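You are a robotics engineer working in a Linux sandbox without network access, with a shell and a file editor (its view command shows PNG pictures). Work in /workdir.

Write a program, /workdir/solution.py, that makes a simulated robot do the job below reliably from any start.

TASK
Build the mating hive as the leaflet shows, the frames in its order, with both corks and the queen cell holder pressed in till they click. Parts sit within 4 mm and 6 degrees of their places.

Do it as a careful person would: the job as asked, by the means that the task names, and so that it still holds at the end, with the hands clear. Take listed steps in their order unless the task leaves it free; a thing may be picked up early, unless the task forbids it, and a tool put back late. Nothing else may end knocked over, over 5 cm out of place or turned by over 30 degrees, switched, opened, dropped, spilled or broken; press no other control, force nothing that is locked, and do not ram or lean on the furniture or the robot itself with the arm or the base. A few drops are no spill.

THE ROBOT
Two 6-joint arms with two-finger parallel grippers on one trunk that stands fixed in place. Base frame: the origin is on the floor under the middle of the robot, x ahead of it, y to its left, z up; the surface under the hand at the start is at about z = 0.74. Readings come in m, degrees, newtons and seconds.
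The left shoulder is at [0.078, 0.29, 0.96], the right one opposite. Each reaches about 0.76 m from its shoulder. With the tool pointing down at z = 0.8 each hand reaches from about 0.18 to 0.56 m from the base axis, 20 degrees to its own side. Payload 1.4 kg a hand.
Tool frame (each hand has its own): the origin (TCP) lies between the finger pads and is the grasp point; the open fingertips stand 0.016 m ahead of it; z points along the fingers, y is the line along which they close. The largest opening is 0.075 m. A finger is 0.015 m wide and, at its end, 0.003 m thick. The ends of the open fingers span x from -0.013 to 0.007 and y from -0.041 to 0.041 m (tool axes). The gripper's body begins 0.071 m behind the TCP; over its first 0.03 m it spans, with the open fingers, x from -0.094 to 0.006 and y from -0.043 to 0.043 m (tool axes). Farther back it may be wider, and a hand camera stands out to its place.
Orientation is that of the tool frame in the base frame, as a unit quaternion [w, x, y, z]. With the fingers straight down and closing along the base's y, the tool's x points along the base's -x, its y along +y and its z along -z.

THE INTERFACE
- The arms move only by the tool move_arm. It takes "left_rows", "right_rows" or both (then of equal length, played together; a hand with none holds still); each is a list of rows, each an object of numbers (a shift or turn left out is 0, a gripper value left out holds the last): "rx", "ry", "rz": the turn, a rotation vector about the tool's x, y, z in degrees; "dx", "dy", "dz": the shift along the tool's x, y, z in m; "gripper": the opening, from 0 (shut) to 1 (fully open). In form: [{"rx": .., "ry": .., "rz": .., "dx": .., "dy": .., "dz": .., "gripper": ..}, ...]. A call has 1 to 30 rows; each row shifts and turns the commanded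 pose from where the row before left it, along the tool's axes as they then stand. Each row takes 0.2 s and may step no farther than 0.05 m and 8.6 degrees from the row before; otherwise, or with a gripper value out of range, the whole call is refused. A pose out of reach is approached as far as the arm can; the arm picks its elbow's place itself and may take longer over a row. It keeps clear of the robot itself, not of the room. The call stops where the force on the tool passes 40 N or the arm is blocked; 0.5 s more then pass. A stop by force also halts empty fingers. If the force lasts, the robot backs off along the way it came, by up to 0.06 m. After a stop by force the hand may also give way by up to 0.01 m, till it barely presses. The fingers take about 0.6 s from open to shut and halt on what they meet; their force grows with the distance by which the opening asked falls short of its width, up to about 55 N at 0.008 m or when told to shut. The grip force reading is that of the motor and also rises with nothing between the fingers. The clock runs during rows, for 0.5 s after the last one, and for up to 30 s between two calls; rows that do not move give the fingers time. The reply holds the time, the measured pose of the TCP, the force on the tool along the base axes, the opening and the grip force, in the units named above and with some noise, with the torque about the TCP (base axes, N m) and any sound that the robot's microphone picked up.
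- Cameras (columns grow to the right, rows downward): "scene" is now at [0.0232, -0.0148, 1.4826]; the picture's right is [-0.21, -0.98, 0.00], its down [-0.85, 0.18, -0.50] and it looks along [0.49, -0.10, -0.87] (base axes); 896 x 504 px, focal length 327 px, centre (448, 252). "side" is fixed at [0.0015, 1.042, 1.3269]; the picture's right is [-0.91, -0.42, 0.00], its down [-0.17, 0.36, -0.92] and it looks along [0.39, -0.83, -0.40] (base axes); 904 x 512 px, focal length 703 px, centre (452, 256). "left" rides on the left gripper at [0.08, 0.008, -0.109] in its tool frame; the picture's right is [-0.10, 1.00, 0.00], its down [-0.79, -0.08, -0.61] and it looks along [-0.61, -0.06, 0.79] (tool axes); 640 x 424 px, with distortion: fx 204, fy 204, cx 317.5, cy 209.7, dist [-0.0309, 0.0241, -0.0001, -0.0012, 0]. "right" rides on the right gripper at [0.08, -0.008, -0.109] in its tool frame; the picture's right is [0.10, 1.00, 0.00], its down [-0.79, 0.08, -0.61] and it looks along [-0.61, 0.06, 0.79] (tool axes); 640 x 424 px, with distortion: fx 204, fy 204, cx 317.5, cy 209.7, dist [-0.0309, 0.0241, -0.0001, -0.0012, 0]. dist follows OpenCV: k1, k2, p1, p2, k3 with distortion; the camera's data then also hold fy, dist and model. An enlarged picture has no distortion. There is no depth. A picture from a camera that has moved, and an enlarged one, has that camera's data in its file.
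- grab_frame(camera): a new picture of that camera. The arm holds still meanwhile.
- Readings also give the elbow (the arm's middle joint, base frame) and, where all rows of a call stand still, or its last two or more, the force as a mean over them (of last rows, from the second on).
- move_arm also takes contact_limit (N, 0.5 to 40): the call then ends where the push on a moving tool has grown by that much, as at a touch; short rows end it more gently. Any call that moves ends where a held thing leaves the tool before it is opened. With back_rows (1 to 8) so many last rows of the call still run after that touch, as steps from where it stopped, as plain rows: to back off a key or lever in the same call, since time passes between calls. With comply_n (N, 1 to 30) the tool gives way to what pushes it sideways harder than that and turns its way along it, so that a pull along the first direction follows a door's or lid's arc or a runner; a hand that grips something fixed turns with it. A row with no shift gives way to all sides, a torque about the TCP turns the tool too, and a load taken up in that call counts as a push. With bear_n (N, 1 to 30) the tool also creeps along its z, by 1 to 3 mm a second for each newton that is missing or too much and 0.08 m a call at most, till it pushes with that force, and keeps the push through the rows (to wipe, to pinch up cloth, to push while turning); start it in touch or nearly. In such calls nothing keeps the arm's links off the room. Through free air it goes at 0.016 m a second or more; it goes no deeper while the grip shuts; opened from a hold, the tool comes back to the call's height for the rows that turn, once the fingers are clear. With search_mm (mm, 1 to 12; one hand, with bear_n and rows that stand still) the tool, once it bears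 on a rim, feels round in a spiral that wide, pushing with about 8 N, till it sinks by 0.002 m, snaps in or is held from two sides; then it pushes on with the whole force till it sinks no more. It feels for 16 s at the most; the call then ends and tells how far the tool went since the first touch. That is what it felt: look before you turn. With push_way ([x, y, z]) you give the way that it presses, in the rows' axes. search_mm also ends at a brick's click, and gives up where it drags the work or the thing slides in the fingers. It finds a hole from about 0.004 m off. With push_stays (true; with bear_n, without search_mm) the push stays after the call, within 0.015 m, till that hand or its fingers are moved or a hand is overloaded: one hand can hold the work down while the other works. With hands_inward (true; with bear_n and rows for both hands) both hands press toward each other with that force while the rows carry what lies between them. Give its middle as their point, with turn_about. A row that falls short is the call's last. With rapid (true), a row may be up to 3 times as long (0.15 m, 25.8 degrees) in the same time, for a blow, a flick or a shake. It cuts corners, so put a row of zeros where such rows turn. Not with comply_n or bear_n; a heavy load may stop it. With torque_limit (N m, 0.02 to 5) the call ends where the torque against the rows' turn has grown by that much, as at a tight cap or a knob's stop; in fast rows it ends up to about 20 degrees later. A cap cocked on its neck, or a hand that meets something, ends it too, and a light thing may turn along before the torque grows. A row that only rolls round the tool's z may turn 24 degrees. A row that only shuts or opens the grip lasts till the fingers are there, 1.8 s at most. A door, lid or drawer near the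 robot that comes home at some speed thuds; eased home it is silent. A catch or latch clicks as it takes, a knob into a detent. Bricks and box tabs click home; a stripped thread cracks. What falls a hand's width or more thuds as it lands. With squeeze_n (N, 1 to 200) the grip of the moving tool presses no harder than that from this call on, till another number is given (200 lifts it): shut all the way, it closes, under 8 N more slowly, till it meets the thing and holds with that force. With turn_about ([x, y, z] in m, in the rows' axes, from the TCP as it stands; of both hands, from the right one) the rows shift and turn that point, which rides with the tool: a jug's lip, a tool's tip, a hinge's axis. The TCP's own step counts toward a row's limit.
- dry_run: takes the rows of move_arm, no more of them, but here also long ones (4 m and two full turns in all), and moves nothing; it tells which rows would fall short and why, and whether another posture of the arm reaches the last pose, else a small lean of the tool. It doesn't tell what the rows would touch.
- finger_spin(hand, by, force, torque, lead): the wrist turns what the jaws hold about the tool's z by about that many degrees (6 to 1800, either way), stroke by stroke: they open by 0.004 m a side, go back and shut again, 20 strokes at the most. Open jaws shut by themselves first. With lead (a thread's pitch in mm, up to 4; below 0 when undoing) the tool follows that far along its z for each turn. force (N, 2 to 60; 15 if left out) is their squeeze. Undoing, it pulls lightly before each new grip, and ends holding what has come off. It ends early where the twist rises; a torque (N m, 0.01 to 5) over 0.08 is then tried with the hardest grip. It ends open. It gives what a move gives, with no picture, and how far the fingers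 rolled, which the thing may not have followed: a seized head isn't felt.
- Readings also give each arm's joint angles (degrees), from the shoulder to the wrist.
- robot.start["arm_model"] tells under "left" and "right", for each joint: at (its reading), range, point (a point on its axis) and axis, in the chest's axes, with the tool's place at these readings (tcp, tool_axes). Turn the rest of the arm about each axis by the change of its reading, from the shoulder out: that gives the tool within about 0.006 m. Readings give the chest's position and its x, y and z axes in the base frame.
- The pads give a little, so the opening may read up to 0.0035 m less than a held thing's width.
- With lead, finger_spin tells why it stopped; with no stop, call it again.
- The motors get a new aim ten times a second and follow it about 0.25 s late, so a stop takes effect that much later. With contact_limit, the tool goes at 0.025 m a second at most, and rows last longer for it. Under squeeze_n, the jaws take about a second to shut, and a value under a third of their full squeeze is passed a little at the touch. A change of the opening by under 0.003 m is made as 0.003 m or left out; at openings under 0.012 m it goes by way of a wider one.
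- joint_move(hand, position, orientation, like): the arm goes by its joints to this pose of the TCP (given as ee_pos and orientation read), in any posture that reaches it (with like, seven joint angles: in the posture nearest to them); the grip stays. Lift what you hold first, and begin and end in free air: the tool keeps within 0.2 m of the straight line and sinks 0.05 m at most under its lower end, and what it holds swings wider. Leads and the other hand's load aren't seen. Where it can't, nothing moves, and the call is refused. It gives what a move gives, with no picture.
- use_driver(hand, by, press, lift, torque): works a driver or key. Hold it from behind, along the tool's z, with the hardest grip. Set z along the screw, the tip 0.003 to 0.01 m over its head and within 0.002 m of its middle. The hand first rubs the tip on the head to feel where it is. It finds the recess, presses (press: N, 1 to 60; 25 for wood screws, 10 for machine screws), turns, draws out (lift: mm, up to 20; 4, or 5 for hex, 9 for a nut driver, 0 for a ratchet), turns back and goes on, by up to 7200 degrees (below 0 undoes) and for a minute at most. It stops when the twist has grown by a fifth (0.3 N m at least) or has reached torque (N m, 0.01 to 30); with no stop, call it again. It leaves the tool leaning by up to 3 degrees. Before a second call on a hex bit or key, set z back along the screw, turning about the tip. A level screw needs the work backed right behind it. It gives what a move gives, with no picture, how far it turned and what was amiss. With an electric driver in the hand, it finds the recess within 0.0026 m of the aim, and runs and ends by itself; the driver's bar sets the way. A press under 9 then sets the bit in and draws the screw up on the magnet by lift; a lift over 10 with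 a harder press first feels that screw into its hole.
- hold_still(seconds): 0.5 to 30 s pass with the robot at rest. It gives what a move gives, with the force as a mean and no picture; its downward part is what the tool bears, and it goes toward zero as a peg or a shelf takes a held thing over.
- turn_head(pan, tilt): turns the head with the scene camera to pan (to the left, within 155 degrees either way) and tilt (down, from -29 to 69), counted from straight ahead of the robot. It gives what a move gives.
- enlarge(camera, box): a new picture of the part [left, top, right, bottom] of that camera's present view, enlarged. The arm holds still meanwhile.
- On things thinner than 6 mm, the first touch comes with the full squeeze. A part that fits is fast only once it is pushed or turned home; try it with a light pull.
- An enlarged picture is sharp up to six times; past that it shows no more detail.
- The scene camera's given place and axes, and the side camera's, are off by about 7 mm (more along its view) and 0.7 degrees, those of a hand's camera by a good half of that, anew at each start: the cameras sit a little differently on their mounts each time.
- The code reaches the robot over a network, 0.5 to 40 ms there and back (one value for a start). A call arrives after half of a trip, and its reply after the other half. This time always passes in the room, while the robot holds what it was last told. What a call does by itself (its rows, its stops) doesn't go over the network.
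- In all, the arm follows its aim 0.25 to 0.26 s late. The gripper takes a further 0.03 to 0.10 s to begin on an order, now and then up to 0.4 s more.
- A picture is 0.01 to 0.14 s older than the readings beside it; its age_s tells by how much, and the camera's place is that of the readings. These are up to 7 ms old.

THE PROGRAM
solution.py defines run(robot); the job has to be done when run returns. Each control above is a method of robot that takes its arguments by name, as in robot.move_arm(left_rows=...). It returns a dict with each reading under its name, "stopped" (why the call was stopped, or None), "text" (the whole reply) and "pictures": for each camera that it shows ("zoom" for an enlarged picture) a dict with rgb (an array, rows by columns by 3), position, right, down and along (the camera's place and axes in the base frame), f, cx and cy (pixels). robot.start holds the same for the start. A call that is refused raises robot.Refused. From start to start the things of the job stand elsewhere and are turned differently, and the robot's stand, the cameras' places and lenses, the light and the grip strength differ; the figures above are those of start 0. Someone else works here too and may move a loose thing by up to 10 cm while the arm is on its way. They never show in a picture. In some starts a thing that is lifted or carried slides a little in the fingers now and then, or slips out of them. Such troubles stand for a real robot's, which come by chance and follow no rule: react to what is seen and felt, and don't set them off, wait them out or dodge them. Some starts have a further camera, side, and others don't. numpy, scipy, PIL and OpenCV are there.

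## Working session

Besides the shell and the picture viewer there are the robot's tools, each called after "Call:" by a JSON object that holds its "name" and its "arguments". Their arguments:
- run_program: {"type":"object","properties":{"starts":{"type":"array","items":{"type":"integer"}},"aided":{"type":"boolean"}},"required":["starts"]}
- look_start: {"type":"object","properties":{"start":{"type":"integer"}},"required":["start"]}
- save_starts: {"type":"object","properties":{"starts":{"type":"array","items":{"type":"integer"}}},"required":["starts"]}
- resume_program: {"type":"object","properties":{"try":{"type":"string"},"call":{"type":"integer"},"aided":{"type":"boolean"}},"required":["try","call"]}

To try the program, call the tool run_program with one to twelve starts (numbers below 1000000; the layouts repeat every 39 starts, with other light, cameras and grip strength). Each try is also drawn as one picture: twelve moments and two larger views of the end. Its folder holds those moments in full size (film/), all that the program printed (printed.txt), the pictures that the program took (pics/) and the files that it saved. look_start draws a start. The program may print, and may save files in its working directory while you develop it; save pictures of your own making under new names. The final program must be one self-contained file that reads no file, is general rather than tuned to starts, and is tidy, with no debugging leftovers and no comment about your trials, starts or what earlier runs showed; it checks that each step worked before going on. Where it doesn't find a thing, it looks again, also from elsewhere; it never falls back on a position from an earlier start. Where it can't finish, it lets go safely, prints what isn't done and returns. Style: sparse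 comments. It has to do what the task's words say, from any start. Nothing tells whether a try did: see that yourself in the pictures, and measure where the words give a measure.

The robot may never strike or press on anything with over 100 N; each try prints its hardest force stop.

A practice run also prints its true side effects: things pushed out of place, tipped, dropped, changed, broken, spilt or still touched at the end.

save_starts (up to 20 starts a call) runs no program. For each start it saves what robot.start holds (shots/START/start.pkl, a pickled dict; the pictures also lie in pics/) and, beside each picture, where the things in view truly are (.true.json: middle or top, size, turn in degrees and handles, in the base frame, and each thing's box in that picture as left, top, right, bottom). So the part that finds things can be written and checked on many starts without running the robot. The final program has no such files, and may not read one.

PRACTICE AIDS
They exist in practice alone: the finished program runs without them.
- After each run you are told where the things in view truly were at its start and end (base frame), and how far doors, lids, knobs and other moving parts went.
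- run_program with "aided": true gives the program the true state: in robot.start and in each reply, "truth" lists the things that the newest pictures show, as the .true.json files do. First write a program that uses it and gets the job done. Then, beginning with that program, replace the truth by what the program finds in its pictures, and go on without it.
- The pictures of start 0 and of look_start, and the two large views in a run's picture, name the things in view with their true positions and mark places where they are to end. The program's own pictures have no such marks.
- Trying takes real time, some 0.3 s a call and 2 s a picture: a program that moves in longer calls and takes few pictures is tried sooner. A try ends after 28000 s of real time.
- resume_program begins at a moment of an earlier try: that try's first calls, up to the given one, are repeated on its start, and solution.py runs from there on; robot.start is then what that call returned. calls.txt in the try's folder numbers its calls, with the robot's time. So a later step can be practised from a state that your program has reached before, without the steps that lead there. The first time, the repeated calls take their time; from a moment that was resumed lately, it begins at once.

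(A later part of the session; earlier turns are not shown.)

```bash
cd /workdir; ls; wc -l src/*.py z_debug.py; ls runs/010_start3; cat runs/010_start3/log.txt
```

```text
b0.pkl
b1.pkl
bp.py
build.py
dev.py
dev2.py
dims.py
kv.pkl
mont.py
pics
runs
shots
solution.py
src
start0
t_b2.py
t_bundle.py
t_col.py
t_col2.py
t_dbg.py
t_dbg2.py
t_dim.py
t_find.py
t_fing.py
t_fing2.py
t_grip.py
t_hole.py
t_kin.py
t_log.py
t_mos.py
t_odds.py
t_plan.py
t_plat.py
t_tmp.py
t_world.py
v
w0.pkl
worlds.pkl
x1.py
x2.py
x3.py
x4.py
x5.py
x_common.py
z_debug.py
  204 src/a_kin.py
  124 src/b_solid.py
  114 src/c_shapes.py
  259 src/d_see.py
  175 src/e_find.py
  160 src/f_world.py
  130 src/g_hand.py
  231 src/h_plan.py
  170 src/i_arm.py
  248 src/j_job.py
   98 z_debug.py
 1913 total
calls.txt
ck_00.pkl
ck_01.pkl
film
film.png
log.txt
o0018.jpg
o0020.jpg
o0022.jpg
o0029.jpg
o0031.jpg
o0033.jpg
o0039.jpg
o0041.jpg
o0043.jpg
o0045.jpg
o0048.jpg
o0050.jpg
o0052.jpg
o0054.jpg
o0056.jpg
o0058.jpg
o0064.jpg
o0068.jpg
o0075.jpg
o0077.jpg
o0079.jpg
o0081.jpg
o0084.jpg
pics
printed.txt
solution.py
   1   glide l err [-0.   0.6 -1.1 -0.  -0.   0.1] F [-0.5 -0.1 -2.5]
   2   glide r err [ 0.1 -0.2 -0.5  0.1 -0.1  0. ] F [-2.7 -2.3 -2.7]
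   4   go l [-110.    0.   65.   85.   90.    0.] qerr [ 0.5  0.1 -0.1  0.   0.3  0.5] 0.0s
   6   go r [-110.    0.   65.   85.   90.    0.] qerr [ 0.3  0.1 -0.4  0.4  0.3  0.4] 0.0s
  14   grip l [75.] ->75.0
  16   go l [19.  9. 90. 81. 90. 19.] qerr [ 0.2 -0.7  0.8 -0.1 -0.1 -0. ] 0.1s
  17 fingers False [0. 0. 0. 0. 0. 0.]
  18 look l f240 arm[ 2.3 -5.2  3.7  0.6  0.1  0.4] m0.78 0.2s
  19   go l [ 33.   5.  99.  61.  87. -12.] qerr [ 0.1  0.6 -0.4  0.3  0.3  0.8] 0.0s
  20 look l f240 arm[ 0.2  3.5 -2.   0.5 -0.   0. ] m0.87 0.2s
  21   go l [ 41.   9.  97.  57. 108.  48.] qerr [-0.  -0.5  0.4 -0.4 -0.3 -0.9] 0.0s
  22 look l f240 arm[-0.3 -1.5 -2.1  0.5  0.1 -0.2] m0.86 0.2s
  24   go l [-110.    0.   65.   85.   90.    0.] qerr [-0.5 -0.7  1.8 -1.1 -0.1 -0. ] 0.0s
  25   grip r [75.] ->75.0
  27   go r [19.  9. 90. 81. 90. 19.] qerr [ 0.1 -0.4  0.6 -0.1 -0.  -0.1] 0.0s
  28 fingers True [ 1.7  0.6  1.8 -0.2  0.2  0.1]
  29 look r f239 arm[ 5.2 -6.2  0.8 -0.3 -1.6 -1.4] m0.82 0.2s
  30   go r [  5.  -4. 108.  66.  80. -40.] qerr [ 0.2 -0.  -0.   0.3  0.3  0.5] 0.0s
  31 look r f239 arm[-0.2  1.1 -0.4  0.3  0.   0.3] m0.82 0.2s
  32   go r [ 16.  -7. 115.  51. 100.  22.] qerr [-0.1  0.  -0.2  0.1 -0.4 -0.4] 0.0s
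  33 look r f239 arm[0.2 0.2 0.1 0.1 0.1 0. ] m0.83 0.1s
  33 STEP 0 side wall real 84s clock 78
  33 PLAN side wall left place 5.4 [-56.   -2.8  91.3] x z [ 0.   0.7 -0.7] S [ 502.5 -146.2  764. ] 0.4s
  35   go r [-110.    0.   65.   85.   90.    0.] qerr [-0.7 -0.2  0.6 -0.4 -0.3 -0. ] 0.0s
  36   grip l [23.2] ->23.1
  38   go l [ 10.  16. 123.  -4.  90.   1.] qerr [ 0.3 -0.3 -0.   0.2 -0.1  0.5] 0.0s
  39 look l f423 arm[-1.1 -0.7 -2.7 -0.2  0.1  0. ] m0.89 | side wall 0.84/248 [ 1.1  0.1  0.1 -0.1 -1.2  0.1] 0.1s
  40   glide l err [ 1.2 -0.1  0.4  0.4 -0.2 -0.2] F [ 0.5 -0.2 -2.3]
  41 look l f398 arm[-0.3 -1.  -0.7 -0.1  0.1 -0.1] m0.84 | side wall 0.75/235 [ 0.1  0.4  0.   0.  -0.1  0.2] 0.1s
  42   glide l err [-1.4 -0.1 -0.5  0.1  0.5 -0.1] F [-3.1 -0.4  0.9]
  43 look l f365 arm[-0.2 -0.7  0.3  0.1 -0.  -0.1] m0.79 | side wall 0.70/194 [ 1.6 -0.6 -0.2 -0.1 -0.2 -0.5] 0.1s
  44   glide l err [-1.5 -0.5  0.   0.   0.3  0.2] F [-2.8 -0.3  1. ]
  45 look l f364 arm[0.  0.3 0.  0.  0.  0. ] m0.78 | side wall 0.68/193 [ 0.  -0.1  0.  -0.  -0.1 -0.1] 0.1s
  46   grip l [18.8 13.8  0.   0. ] ->15.6
  47   glide l err [-1.5  0.1 -4.3  0.2  0.5 -0. ] F [-0.8  0.4 -2.7]
  48 look l f365 arm[-0.6 -0.3 -1.1 -0.1  0.  -0.1] m0.88 | held 0.67/357 [ 0.2 -0.8 -0.2 -0.3 -1.1 -0.4] 0.1s
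  48 PLAN side wall left place 1.3 [-55.3  -4.4  91.5] x z [-0.   0.7 -0.7] S [ 502.9 -146.1  764. ] 0.0s
  49   go l [ 48.  52.  36.  57. 122.  38.] qerr [-0.1  0.5 -1.5  1.3 -0.7 -0.4] 0.1s
  50 look l f334 arm[ 1.3  0.8 -3.5  0.8  0.1 -0.2] m0.79 | hive 0.88/127 [-0.2 -0.5  0.  -0.   0.   0.2] | held 0.73/467 [-1.5 -0.8  2.2  0.3 -0.1  0.3] 0.1s
  51   glide l err [ 0.1  1.7 -2.4  0.3 -0.1  0.5] F [-3.2  4.7 -3.2]
  52 look l f334 arm[-0.1 -0.4 -0.7  0.1 -0.  -0. ] m0.83 | hive 0.97/113 [-0.  -0.1  0.  -0.   0.   0. ] | held 0.72/466 [-0.1 -0.2  0.  -0.1  0.6 -0. ] 0.1s
  53   glide l err [ 0.7 -1.8  2.7 -0.3 -0.  -0. ] F [-3.4  4.2 -2.8]
  54 look l f334 arm[-1.  -0.4 -0.1  0.1 -0.  -0.2] m0.83 | hive 0.95/137 [ 0.2  0.1  0.  -0.   0.   0.1] | held 0.75/467 [-0. -0.  0. -0. -0. -0.] 0.1s
  55   glide l err [-0.3 -0.   0.3 -0.  -0.  -0.1] F [ 1.3 -0.1  0. ]
  56 look l f334 arm[ 1.   0.8  0.2 -0.  -0.1  0.2] m0.81 | hive 0.95/116 [-0.5 -0.1  0.  -0.  -0.  -0.1] | held 0.73/467 [ 0.  -0.   0.1 -0.1 -0.   0.1] 0.1s
  58 look l f332 arm[-0.2 -0.1 -0.8  0.1  0.1 -0. ] m0.83 | hive 0.96/125 [-0.1  0.1  0.  -0.   0.   0. ] | held 0.70/463 [-0.2  0.  -0.1 -0.1  1.4 -0. ] 0.1s
  58   above 95.6 [ 0.2  3.1 95.   1.6  0.2  0.1]
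  58   above 95.6 [ 0.2  3.1 95.   1.6  0.2  0.1]
  59   glide l err [ 2.3  1.5  0.4  0.2 -0.8  0.3] F [ 2.3 -2.7  0.4]
  59   above 71.4 [-1.8  4.  71.   0.8  0.2  0.3]
  59   above 71.4 [-1.8  4.  71.   0.8  0.2  0.3]
  60   glide l err [ 1.8  0.5  3.1 -0.3 -0.8  0.4] F [ 1.7 -4.4  4. ]
  60   above 50.6 [-0.1  3.6 49.9  0.8 -0.3  0.4]
  60   above 50.6 [-0.1  3.6 49.9  0.8 -0.3  0.4]
  61   glide l err [ 1.1  0.2  4.3 -0.1 -0.7  0.4] F [-3.   0.5  3.4]
  61   above 30.3 [-0.1  2.7 30.1  0.7 -0.1  0.4]
  61   above 30.3 [-0.1  2.7 30.1  0.7 -0.1  0.4]
  62   glide l err [ 0.3  0.2  0.8  0.  -0.4  0.4] F [-4.4  3.4  0. ]
  62   above 6.2 [-0.3  1.3  6.1  0.4  0.   0.4]
  62   above 6.2 [-0.3  1.3  6.1  0.4  0.   0.4]
  63   glide l err [ 0.5  0.3  2.9  0.  -0.4  0.4] F [ 0.4 -1.6  6. ]
  63   above -0.0 [-0.3  1.5 -0.1  0.4  0.   0.4]
  64 look l f355 arm[-0.5 -1.2  0.4  0.1  0.  -0.2] m0.80 | hive 0.87/99 [ 0.1  0.7 -0.  -0.  -0.  -0.2] | held 0.77/388 [ 0.2 -0.  -0.3 -0.3 -0.3 -0.1] 0.1s
  64   above 0.3 [1.5 0.2 0.2 0.  0.  0.1]
  65   glide l err [ 0.4  0.3  0.4 -0.   0.   0. ] F [-6.1  4.   1.5]
  66   grip l [18.8 23.2] ->23.4
  67   glide l err [ 2.5 -1.8 -2.  -0.6 -0.2 -0.2] F [ 3.5 -3.9 -0.4]
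  68 look l f407 arm[ 1.5  2.3 -2.   0.3  0.2  0.2] m0.81 | side wall 0.79/288 [-0.6  0.3 -1.1  0.  -0.4  0. ] 0.1s
  68 INSERTED (np.float64(0.0014712295865655374), np.float64(0.5399379881113759))
  68 STEP 1 side wall real 182s clock 145
  68 PLAN side wall right place 2.5 [ 0.4  0.  83.4] y z [-0.7  0.  -0.7] S [ 388.1 -145.6  764.1] 0.0s
  70   go l [-110.    0.   65.   85.   90.    0.] qerr [-0.6 -0.9  3.3 -2.  -0.3 -0. ] 0.1s
  71   grip r [24.] ->23.7
  74   go r [ 43.  55.  60.  29.  63. -31.] qerr [ 0.4  0.3 -1.2  0.7  0.2  0.5] 0.2s
  75 look r f364 arm[-4.6 -2.7 -7.  -1.   0.5 -0. ] m0.73 | side wall 0.68/264 [-0.5 -1.   0.4  0.  -0.  -0.1] 0.2s
  76   glide r err [-0.1  0.5 -0.7  0.2 -0.4  0.7] F [1.7 1.2 0.8]
  77 look r f355 arm[-1.7  1.3 -0.7  0.   0.   0.2] m0.70 | side wall 0.64/370 [-0.  -5.2  1.2 -0.7  0.3  0.1] 0.2s
  78   glide r err [ 1.   0.3  1.5  0.3 -0.4  0.1] F [-3.9 -4.1  0.5]
  79 look r f337 arm[ 1.7 -1.6 -0.1 -0.2  0.  -0.1] m0.70 | side wall 0.58/351 [-0.4 -5.3  2.4  0.1  1.1  0.8] 0.2s
  80   glide r err [ 0.3  0.4 -1.   0.  -0.  -0.5] F [-4.8 -3.3 -0.1]
  81 look r f335 arm[-2.2  1.4 -0.9 -0.1  0.1  0.2] m0.71 | side wall 0.60/349 [ 0.2 -0.9  0.8  0.2 -0.4 -0.3] 0.2s
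  82   grip r [12.  7.  0.  0.] ->9.3
  83   glide r err [ 0.1 -2.1 -4.  -0.4  0.1 -0.1] F [-1.  -1.2 -2.4]
  84 look r f333 arm[ 0.   0.  -1.3 -0.   0.  -0.1] m0.80 | held 0.41/279 [ 0.3  0.2 -3.7  0.6 -1.   0.5] 0.2s
  84 PLAN side wall right set down 7.7 [ 0.3 -0.1 83.2] y z [-0.7  0.  -0.7] S [ 516.7 -335.8  740. ] 0.4s
  84 Traceback (most recent call last):
  File "solution.py", line 1910, in run
    b.step(name, local)
    ~~~~~~^^^^^^^^^^^^^
  File "solution.py", line 1806, in step
    self.bring(part, parent, local)
    ~~~~~~~~~~^^^^^^^^^^^^^^^^^^^^^
  File "solution.py", line 1785, in bring
    self.set_down(arm, plan.S)
    ~~~~~~~~~~~~~^^^^^^^^^^^^^
  File "solution.py", line 1710, in set_down
    self.reach(arm, shifted(S, 0.03 * Z) @ arm.G)
    ~~~~~~~~~~^^^^^^^^^^^^^^^^^^^^^^^^^^^^^^^^^^^
  File "solution.py", line 1590, in reach
    self.go(arm, q[0])
    ~~~~~~~^^^^^^^^^^^
  File "solution.py", line 1853, in g
    r = f(*a, **k)
  File "solution.py", line 1584, in go
    arm.follow([arm.aim] + route(arm, room, arm.q, q, arm.width, arm.carried(), (centres, radii))[1:])
                           ~~~~~^^^^^^^^^^^^^^^^^^^^^^^^^^^^^^^^^^^^^^^^^^^^^^^^^^^^^^^^^^^^^^^^^
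  File "solution.py", line 1458, in route
    raise Snag('no clear way for the %s arm' % chain.hand)
<run_path>.Snag: no clear way for the right arm
```

```bash
cd /workdir; cat src/j_job.py src/i_arm.py
```

```text
# ---------------------------------------------------------------- the work

class Builder:
    def __init__(self, robot):
        self.robot, self.world = robot, World()
        self.arms = [Arm(robot, hand) for hand in HANDS]
        self.arms[0].other, self.arms[1].other = self.arms[::-1]

    # ------------------------------------------------------------ moving and looking

    def go(self, arm, q):
        other = arm.other
        room = self.world.room([arm.load, other.load])
        centres, radii = balls(other, other.q, other.width, other.carried())
        arm.follow([arm.aim] + route(arm, room, arm.q, q, arm.width, arm.carried(), (centres, radii))[1:])

    def reach(self, arm, T):
        q, spare = arm.solve(T)
        if spare[0] < -4:
            raise Snag('out of reach of the %s arm' % arm.hand)
        self.go(arm, q[0])

    def park(self, arm):
        if np.abs(arm.q - PARKED).max() > 5:
            self.go(arm, PARKED)

    def overview(self):
        for arm in self.arms:
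            self.park(arm)
        self.robot.turn_head(pan=-8, tilt=57)
        view = mosaic([self.robot.enlarge(camera='scene', box=[left, top, left + 304, top + 171])['pictures']['zoom']
                       for top in (84, 249) for left in (0, 296, 592)])
        view.T = view.told @ self.world.level
        return view

    def look(self, arm, pts, target=None, slack=(4, 2)):
        """Looks at some points and corrects the arm, its load and the things. Returns how well the target fits."""
        view, world = arm.picture(pts), self.world
        loads = [a.load for a in self.arms if a.load is not None]
        fixed = [t for t in world.known(loads) if t.name != 'leaflet']
        near = [t for t in fixed if np.linalg.norm(t.centre - arm.T[:3, 3]) < t.shape.radius + 0.3 * np.linalg.norm(np.ptp(pts, axis=0)) + 0.25]
        hiders = arm.body() + arm.other.body() + [t for t in world.known() if t.name == 'leaflet']
        own = hiders[:3 + (arm.load is not None)]

        def camera():
            return Unknown([view] + own, arm.T[:3, 3], arm.ways(arm.q))

        eye = camera()
        fit([view], near, hiders, [eye], 200)
        if target is not None:
            kin = world.family(target) if target.base is None else [target]
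            rest = [t for t in near + hiders if t not in kin]
            fit([view], kin, rest, [Unknown(kin, target.centre, leeway(slack[0], slack[1]) if target.loose else leeway((slack[0], slack[0], 0), (0, 0, slack[1])))], 500)
        groups = [[t for t in world.family(b) if t in near and (t is not target or b is target)] for b in near if b.base is None]
        unknowns = [eye] + [Unknown(world.family(g[0]), g[0].centre, g[0].ways()) for g in groups if g]
        if target is not None and target not in [t for g in groups for t in g]:
            for u in unknowns[1:]:
                u.leave(target)
            unknowns.append(Unknown([target], target.centre, leeway(2, 1.5)))
        things = near + [target] * (target is not None and target not in near)
        shares = fit([view], things, [t for t in hiders if t not in things], unknowns, 500, False)
        held = (1, 0)
        if arm.load is not None:
            rest = [t for t in near + hiders if t is not arm.load]
            ways = leeway((3, 0.4, 3), (0.7, 4, 0.7), own[2].T)
            held = fit([view], [arm.load], rest, [Unknown([arm.load], own[2].T[:3, 3], ways)], 700)[arm.load]
            arm.G = inv(arm.load.T) @ own[2].T
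        if hasattr(eye, 'doubt'):
            arm.learn(arm.q, own[2].T, eye.doubt)
        arm.update()
        return shares, held

    def calibrate(self, arm):
        self.park(arm.other)
        x, side = self.world['hive'].T[0, 3], SIDE[arm.hand]
        down = turn(Y, 180)
        arm.grip(0.075)
        for k, T in enumerate((pose((0.5 * x + 0.09, 0.2 * side, 1.0), down),
                               pose((x - 0.12, -0.08 + 0.2 * side, 0.98), turn(Z, -45 * side) @ turn(Y, -15) @ down),
                               pose((x - 0.1, -0.08 + 0.16 * side, 0.97), turn(Z, 10 * side) @ turn(Y, -25) @ down))):
            self.reach(arm, T)
            if k == 0:
                arm.find_fingers()
            self.look(arm, carry(arm.T, [(0.08, 0.3, 0.2), (0.08, -0.3, 0.2), (0, 0, 0.016)]))

    # ------------------------------------------------------------ taking and setting

    def close_on(self, arm, part, hold):
        """Brings the open fingers round a part by sight and shuts them."""
        arm.grip(hold.opening)
        self.reach(arm, part.T @ hold.G @ at(0, 0, -STAND_OFF))
        for back, within in ((STAND_OFF, 4), (STAND_OFF * 0.6, 1.5), (0, 2), (0, 2)):
            if back != STAND_OFF:
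                arm.glide(part.T @ hold.G @ at(0, 0, -back), shake=0.5 if back else 0)
            share, n = self.look(arm, self.focus(arm, part, part.T), part)[0][part]
            if share < 0.5 or n < 15:
                raise Snag('the %s is not where it was' % part.name)
            if not back and gap(arm.T, part.T @ hold.G)[0] < within * MM:
                break
        G = inv(part.T) @ arm.T
        arm.grip(hold.width + 2 * MM, hold.width - 3 * MM, 0, 0)
        if not -5 * MM < arm.width - hold.width < 4 * MM:
            raise Snag('the fingers missed the %s' % part.name)
        return pose(G[:3, 3] + hold.G[:3, 1] * ((hold.G[:3, 3] - G[:3, 3]) @ hold.G[:3, 1]), tool_pose(0 * Z, G[:3, 2] - hold.G[:3, 1] * (G[:3, 2] @ hold.G[:3, 1]), hold.G[:3, 1]))

    @staticmethod
    def focus(arm, part, T):
        corners = np.vstack([carry(S, part.shape.corners) for S in (part.T, T)])
        tips = carry(arm.T, np.array([(0, 40, 16), (0, -40, 16), (20, 0, 50)]) * MM)
        return np.vstack([corners[(corners - arm.T[:3, 3]) @ arm.T[:3, 0] > -0.04], tips])

    def pick(self, arm, part, hold):
        self.park(arm.other)
        way = way_out(part)
        arm.G = self.close_on(arm, part, hold)
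        arm.load, arm.hold, part.base = part, hold, None
        arm.glide(shifted(arm.T, way[-1]))
        self.look(arm, self.focus(arm, part, part.T))

    def let_go(self, arm):
        part, hold = arm.load, arm.hold
        arm.glide(arm.T)
        arm.grip(hold.width + 2 * MM, hold.opening)
        arm.load = None
        arm.glide(arm.T @ at(0, 0, -STAND_OFF))
        return part

    def hand_over(self, arm, plan):
        part, taker = arm.load, plan.taker
        self.reach(arm, plan.S @ arm.G)
        self.look(arm, self.focus(arm, part, part.T))
        taker.G = self.close_on(taker, part, plan.take)
        self.let_go(arm)
        taker.load, taker.hold = part, plan.take
        taker.update()
        self.park(arm)
        self.look(taker, self.focus(taker, part, part.T))

    def set_down(self, arm, S):
        part = arm.load
        self.reach(arm, shifted(S, 0.03 * Z) @ arm.G)
        self.look(arm, self.focus(arm, part, S))
        arm.glide(shifted(S, 0.006 * Z) @ arm.G, shake=0.5)
        self.look(arm, self.focus(arm, part, S))
        arm.glide(shifted(S, -0.004 * Z) @ arm.G, 0.002)
        self.let_go(arm)
        part.T = S
        self.look(arm, self.focus(arm, part, S), part)

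    @staticmethod
    def above(part, place):
        """How far the part's highest corner is above where it belongs."""
        return (carry(part.T, part.shape.corners) - carry(place, part.shape.corners))[:, 2].max() / MM

    def insert(self, arm, parent, local):
        part = arm.load
        name, gate = part.name, GATE.get(part.name, DEPTH[part.name])

        def place(height=0.0, x=0.0, y=0.0):
            return parent.T @ local @ at(x, y, height)

        def see():
            self.look(arm, self.focus(arm, part, place()), parent, (2, 1))

        lean = 1.2 * ('slide' in name)
        self.reach(arm, place(DEPTH[name] + 10, 0, -8 * lean) @ arm.G)
        see()
        if gate < DEPTH[name]:
            arm.glide(place(DEPTH[name] + 6) @ arm.G)
        for attempt in range(6):
            for _ in range(3):
                arm.glide(place(gate + 4, 0, -2 * lean) @ arm.G, shake=0.5)
                see()
                if np.abs(carry(part.T, part.shape.corners) - carry(place(gate + 4, 0, -2 * lean), part.shape.corners))[:, :2].max() < 2 * MM:
                    break
            size = min(2.0 + 0.8 * attempt, 4.5)
            t = np.arange(22 + 6 * attempt)
            path = [place(max(gate + 3 - k, gate - 5), size * np.sin(k * 0.41), lean + size * np.sin(k * np.pi / 3)) @ arm.G for k in t]
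            arm.play(list(arm.solve(path + [place(gate - 5, 0, lean) @ arm.G])[0]))
            see()
            if self.above(part, place()) < gate - 1.5:
                break
        else:
            raise Snag('the %s does not go in' % name)
        for attempt in range(12):
            height = self.above(part, place())
            goal = max(height - 25, -3)
            arm.glide(place(goal) @ arm.G, 0.005)
            if self.above(part, place()) > max(goal, 0) + 5 or goal < 0:
                see()
                if self.above(part, place()) < 2:
                    break
                height = max(self.above(part, place()) - 6, -3)
                arm.play(list(arm.solve([place(height, 2 * np.sin(k * 0.41), 2 * np.sin(k * np.pi / 3)) @ arm.G for k in range(16)])[0]))
        self.let_go(arm)
        part.base = self.world['hive']
        self.look(arm, self.focus(arm, part, place()), part, (1.5, 1))
        return gap(part.T, place())

    def bring(self, part, parent, local):
        for attempt in range(6):
            places = alike(part.name, parent.T @ local)
            planner = Planner(self.arms, self.world.room([part]), part.name, places, way_in(part.name), self.world.top())
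            arm = next((a for a in self.arms if a.load is part), None)
            if arm is None:
                plan = planner.plan(planner.picks(part.T, way_out(part)))
            else:
                plan = planner.plan({arm: Holds([arm.G], [arm.hold.width], [arm.hold.opening], [0])})
            if not np.isfinite(plan.cost):
                raise Snag('no way to handle the %s' % part.name)
            if arm is None:
                self.pick(plan.chain, part, plan.hold)
            elif plan.kind == 'hand over':
                self.hand_over(arm, plan)
            elif plan.kind == 'set down':
                self.set_down(arm, plan.S)
            else:
                return self.insert(arm, parent, inv(parent.T) @ plan.S)

    def begin(self):
        for arm in self.arms:
            arm.glide(shifted(arm.T, Z * max(0, 1.0 - arm.T[2, 3])))
        view = self.overview()
        self.world.survey(view)
        self.world.search(view)
        for arm in self.arms:
            self.calibrate(arm)

    def step(self, name, local):
        world, hive = self.world, self.world['hive']
        part = min((t for t in world.known() if t.name == name and t.base is not hive), key=lambda t: np.linalg.norm(t.centre - carry(hive.T @ local, 0 * Z)))
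        parent = world[PARENT.get(name, 'hive')]
        if parent is not hive:
            local = inv(dict(STEPS)[parent.name]) @ local
            if parent.name == 'crown board' and parent.T[:3, 0] @ hive.T[:3, 0] < 0:
                local = turn(Z, 180) @ local
        self.bring(part, parent, local)

    def build(self):
        self.begin()
        for name, local in STEPS:
            self.step(name, local)


def run(robot):
    Builder(robot).build()


# ---------------------------------------------------------------- moving an arm

PARKED = np.array([-110.0, 0, 65, 85, 90, 0])
MARKS = np.array([(0, 0, 16), (-95, 0, -50), (95, 0, -130), (-44, 0, -166)]) * MM
STILL = {'dx': 0.0}


class Snag(Exception):
    """A step didn't go as it should."""


def route(chain, room, start, goal, width, load, other):
    """Joint angles to pass through on a clear way, which keeps the more distance the farther it is from its ends."""
    marks = np.vstack([MARKS, load[::max(1, len(load) // 8)]])
    ends = placed(chain.forward(np.array([start, goal]))[0], marks)

    def free(q, ease):
        T = chain.forward(q)[0]
        away = np.linalg.norm(placed(T, marks)[:, None] - ends, axis=-1).max(-1).min(-1) / ease
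        grade = np.digitize(away, (0.025, 0.05, 0.09))
        good = room.clear(chain, q, width, grade, load if len(load) else None) & np.all((q > Q_LOW) & (q < Q_HIGH), 1)
        good[good] = apart(*balls(chain, q[good], width, load[::3]), *other) > np.array([-0.02, -0.005, 0.01, 0.03])[grade[good]]
        return good | (away < 0.008)

    def passable(a, b, ease):
        sweep = np.linalg.norm(np.diff(placed(chain.forward(np.linspace(a, b, 5))[0], marks), axis=0), axis=-1).max(1).sum()
        q = np.linspace(a, b, int(sweep / 0.01) + 2)
        return free(q[::5], ease).all() and free(q, ease).all()

    rng = np.random.default_rng(0)
    for ease in (1, 1, 1.7, 3):
        if passable(start, goal, ease):
            return [start, goal]
        between = start + rng.uniform(-0.8, 1.8, (400, 1)).clip(0, 1) * (goal - start)
        T = chain.forward(between)[0]
        far = rng.uniform(0.02, 0.18, (400, 1))
        T[:, :3, 3] += far * (rng.uniform(0, 1, (400, 1)) * Z - rng.uniform(0, 0.7, (400, 1)) * T[:, :3, 2] + rng.normal(0, 0.25, (400, 3)))
        lifted, spare = chain.solve(T)
        folded = between + far * (rng.normal(0, 50, (400, 6)) - (0, 100, 0, 0, 0, 0))
        nodes = np.vstack([lifted[spare > 3][:120], folded[:120]])
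        nodes = np.vstack([start, goal, nodes[free(nodes, ease)]])
        length = np.linalg.norm((nodes[:, None] - nodes) * (1, 1, 0.8, 0.6, 0.5, 0.3), axis=-1) + 4
        tested = set()
        while len(tested) < 500:
            before = dijkstra(length, indices=1, return_predecessors=True)[1]
            path = [0]
            while path[-1] not in (1, -9999):
                path.append(before[path[-1]])
            if path[-1] != 1:
                break
            for a, b in sorted(zip(path, path[1:]), key=min):
                if (a, b) not in tested and not passable(nodes[a], nodes[b], ease):
                    length[a, b] = length[b, a] = np.inf
                tested |= {(a, b), (b, a)}
                if np.isinf(length[a, b]):
                    break
            else:
                return list(nodes[path])
    raise Snag('no clear way for the %s arm' % chain.hand)


class Arm(Chain):
    """An arm: q is what its joints read, aim what they are told, T where its tool truly is, and load what it holds at G."""

    def __init__(self, robot, hand):
        super().__init__(hand)
        self.robot, self.other = robot, None
        self.q, self.load, self.G = None, None, None
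        self.note(robot.start)
        self.aim = self.q
        self.eye = inv(self.T) @ View(robot.start['pictures'][hand]).told

    def note(self, reply):
        read = pose(reply[self.hand + '_ee_pos'], Rotation.from_quat(np.roll(reply[self.hand + '_orientation'], -1)).as_matrix())
        q = arm_solve(self.hand, read)[0][0]
        if self.q is not None and np.linalg.norm(q - self.q) > 0.1:
            self.travel(np.linalg.norm(q - self.q))
        self.q, self.width, self.force = q, reply[self.hand + '_gripper_width'], np.array(reply[self.hand + '_contact_force'])
        self.update()

    def update(self):
        self.T = self.forward(self.q)[0][0]
        if self.load is not None:
            self.load.T = self.T @ inv(self.G)

    def play(self, qs, extra=(STILL,), **options):
        """Sends the joints through qs, one row each. Returns what the robot said."""
        Ts = arm_chain(self.hand, np.vstack([self.aim, *qs]))[0]
        steps = [inv(a) @ b for a, b in zip(Ts, Ts[1:])]
        rows = [dict(zip(('dx', 'dy', 'dz', 'rx', 'ry', 'rz'), np.r_[D[:3, 3], np.degrees(rotvec(D))].tolist())) for D in steps] + list(extra)
        said = ''
        for some in np.array_split(np.arange(len(rows)), (len(rows) + 29) // 30):
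            reply = self.robot.move_arm(**{self.hand + '_rows': [rows[i] for i in some]}, **options)
            said += reply['text']
            self.note(reply)
            self.other.note(reply)
            if reply['stopped']:
                self.aim = self.q
                raise Snag(reply['stopped'])
        self.aim = qs[-1] if len(qs) else self.aim
        return said

    def rows(self, qs, pace):
        """Thins out a dense path to rows of at most pace metres."""
        qs = np.asarray(qs)
        pts = placed(arm_chain(self.hand, qs)[0], np.vstack([np.eye(3), -np.eye(3)]) * 0.25)
        count = np.r_[0, np.cumsum(np.linalg.norm(np.diff(pts, axis=0), axis=-1).max(1) / pace + 1e-9)]
        ticks = np.linspace(0, count[-1], int(count[-1]) + 2)[1:]
        return list(np.column_stack([np.interp(ticks, count, joint) for joint in qs.T]))

    def shake(self, q, size):
        """Rows of a dying shake, which leaves the joints in the middle of their friction and play."""
        return [q + size * a * np.array([1, -0.7, 0.7, 1, 1, 1.3]) for a in np.repeat([1, -0.75, 0.55, -0.4, 0.27, -0.15, 0], 2)]

    def follow(self, nodes):
        qs = []
        for a, b in zip(nodes, nodes[1:]):
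            dense = np.linspace(a, b, 100)
            pts = placed(arm_chain(self.hand, dense)[0], MARKS)
            rest = np.minimum(*[np.linalg.norm(pts - end, axis=-1).max(1) for end in pts[[0, -1]]])
            qs += self.rows(dense, np.minimum(0.01 + 0.3 * rest[1:], 0.033))
        self.play(qs)
        self.aim = self.q

    def line(self, T, pace):
        """Rows for a straight move of the aim to a true pose."""
        start = self.forward(self.aim)[0][0]
        qs, spare = self.solve([blend(start, T, s) for s in np.linspace(0, 1, 12)])
        if spare[-1] < -4 or np.abs(np.diff(qs, axis=0)).max() > 25:
            raise Snag('out of reach of the %s arm' % self.hand)
        return self.rows(np.vstack([self.aim, qs[1:]]), pace)

    def glide(self, T, pace=0.008, shake=0.0):
        qs = self.line(T, pace)
        self.play(qs + (self.shake(qs[-1], shake) if shake else []))
        if shake:
            self.aim = self.q

    def grip(self, *widths):
        self.play([], [{'gripper': float(np.clip(w / 0.075, 0, 1))} for w in widths] + [STILL])

    def body(self):
        """The gripper and its load, as things that hide others."""
        return gripper(self.T, self.width) + [self.load] * (self.load is not None)

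    def carried(self):
        return np.zeros((0, 3)) if self.load is None else carry(inv(self.G), outline(self.load.name))

    def picture(self, pts, least=250):
        """An enlarged picture from the hand's camera that takes in these points."""
        lens = self.robot.start['pictures'][self.hand]
        size = np.array(lens['rgb'].shape[1::-1])
        local = carry(inv(self.T @ self.eye), pts)
        px = (local[:, :2] / local[:, 2:].clip(0.02) * lens['f'] + (lens['cx'], lens['cy'])).clip(0, size)
        half = size / 2 * np.clip(np.max((np.ptp(px, axis=0) + 40) / size), least / size[0], 0.96)
        middle = ((px.min(0) + px.max(0)) / 2).clip(half, size - half)
        view = View(self.robot.enlarge(camera=self.hand, box=[int(v) for v in (*middle - half, *middle + half)])['pictures']['zoom'])
        view.T = self.T @ self.eye
        return view

    def find_fingers(self):
        """Finds how the camera truly sits, from the outline of the open fingers."""
        view = self.picture(carry(self.T, np.array([(0, 55, 16), (0, -55, 16), (0, 0, -35)]) * MM))
        fingers = gripper(self.T, self.width, FINGER_FACE)[:2]
        if merit_of(fit([view], fingers, [], [Unknown([view], view.T[:3, 3], leeway(3.2, 0.25))])) < 0.7:
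            return False
        self.eye = inv(self.T) @ view.T
        return True
```

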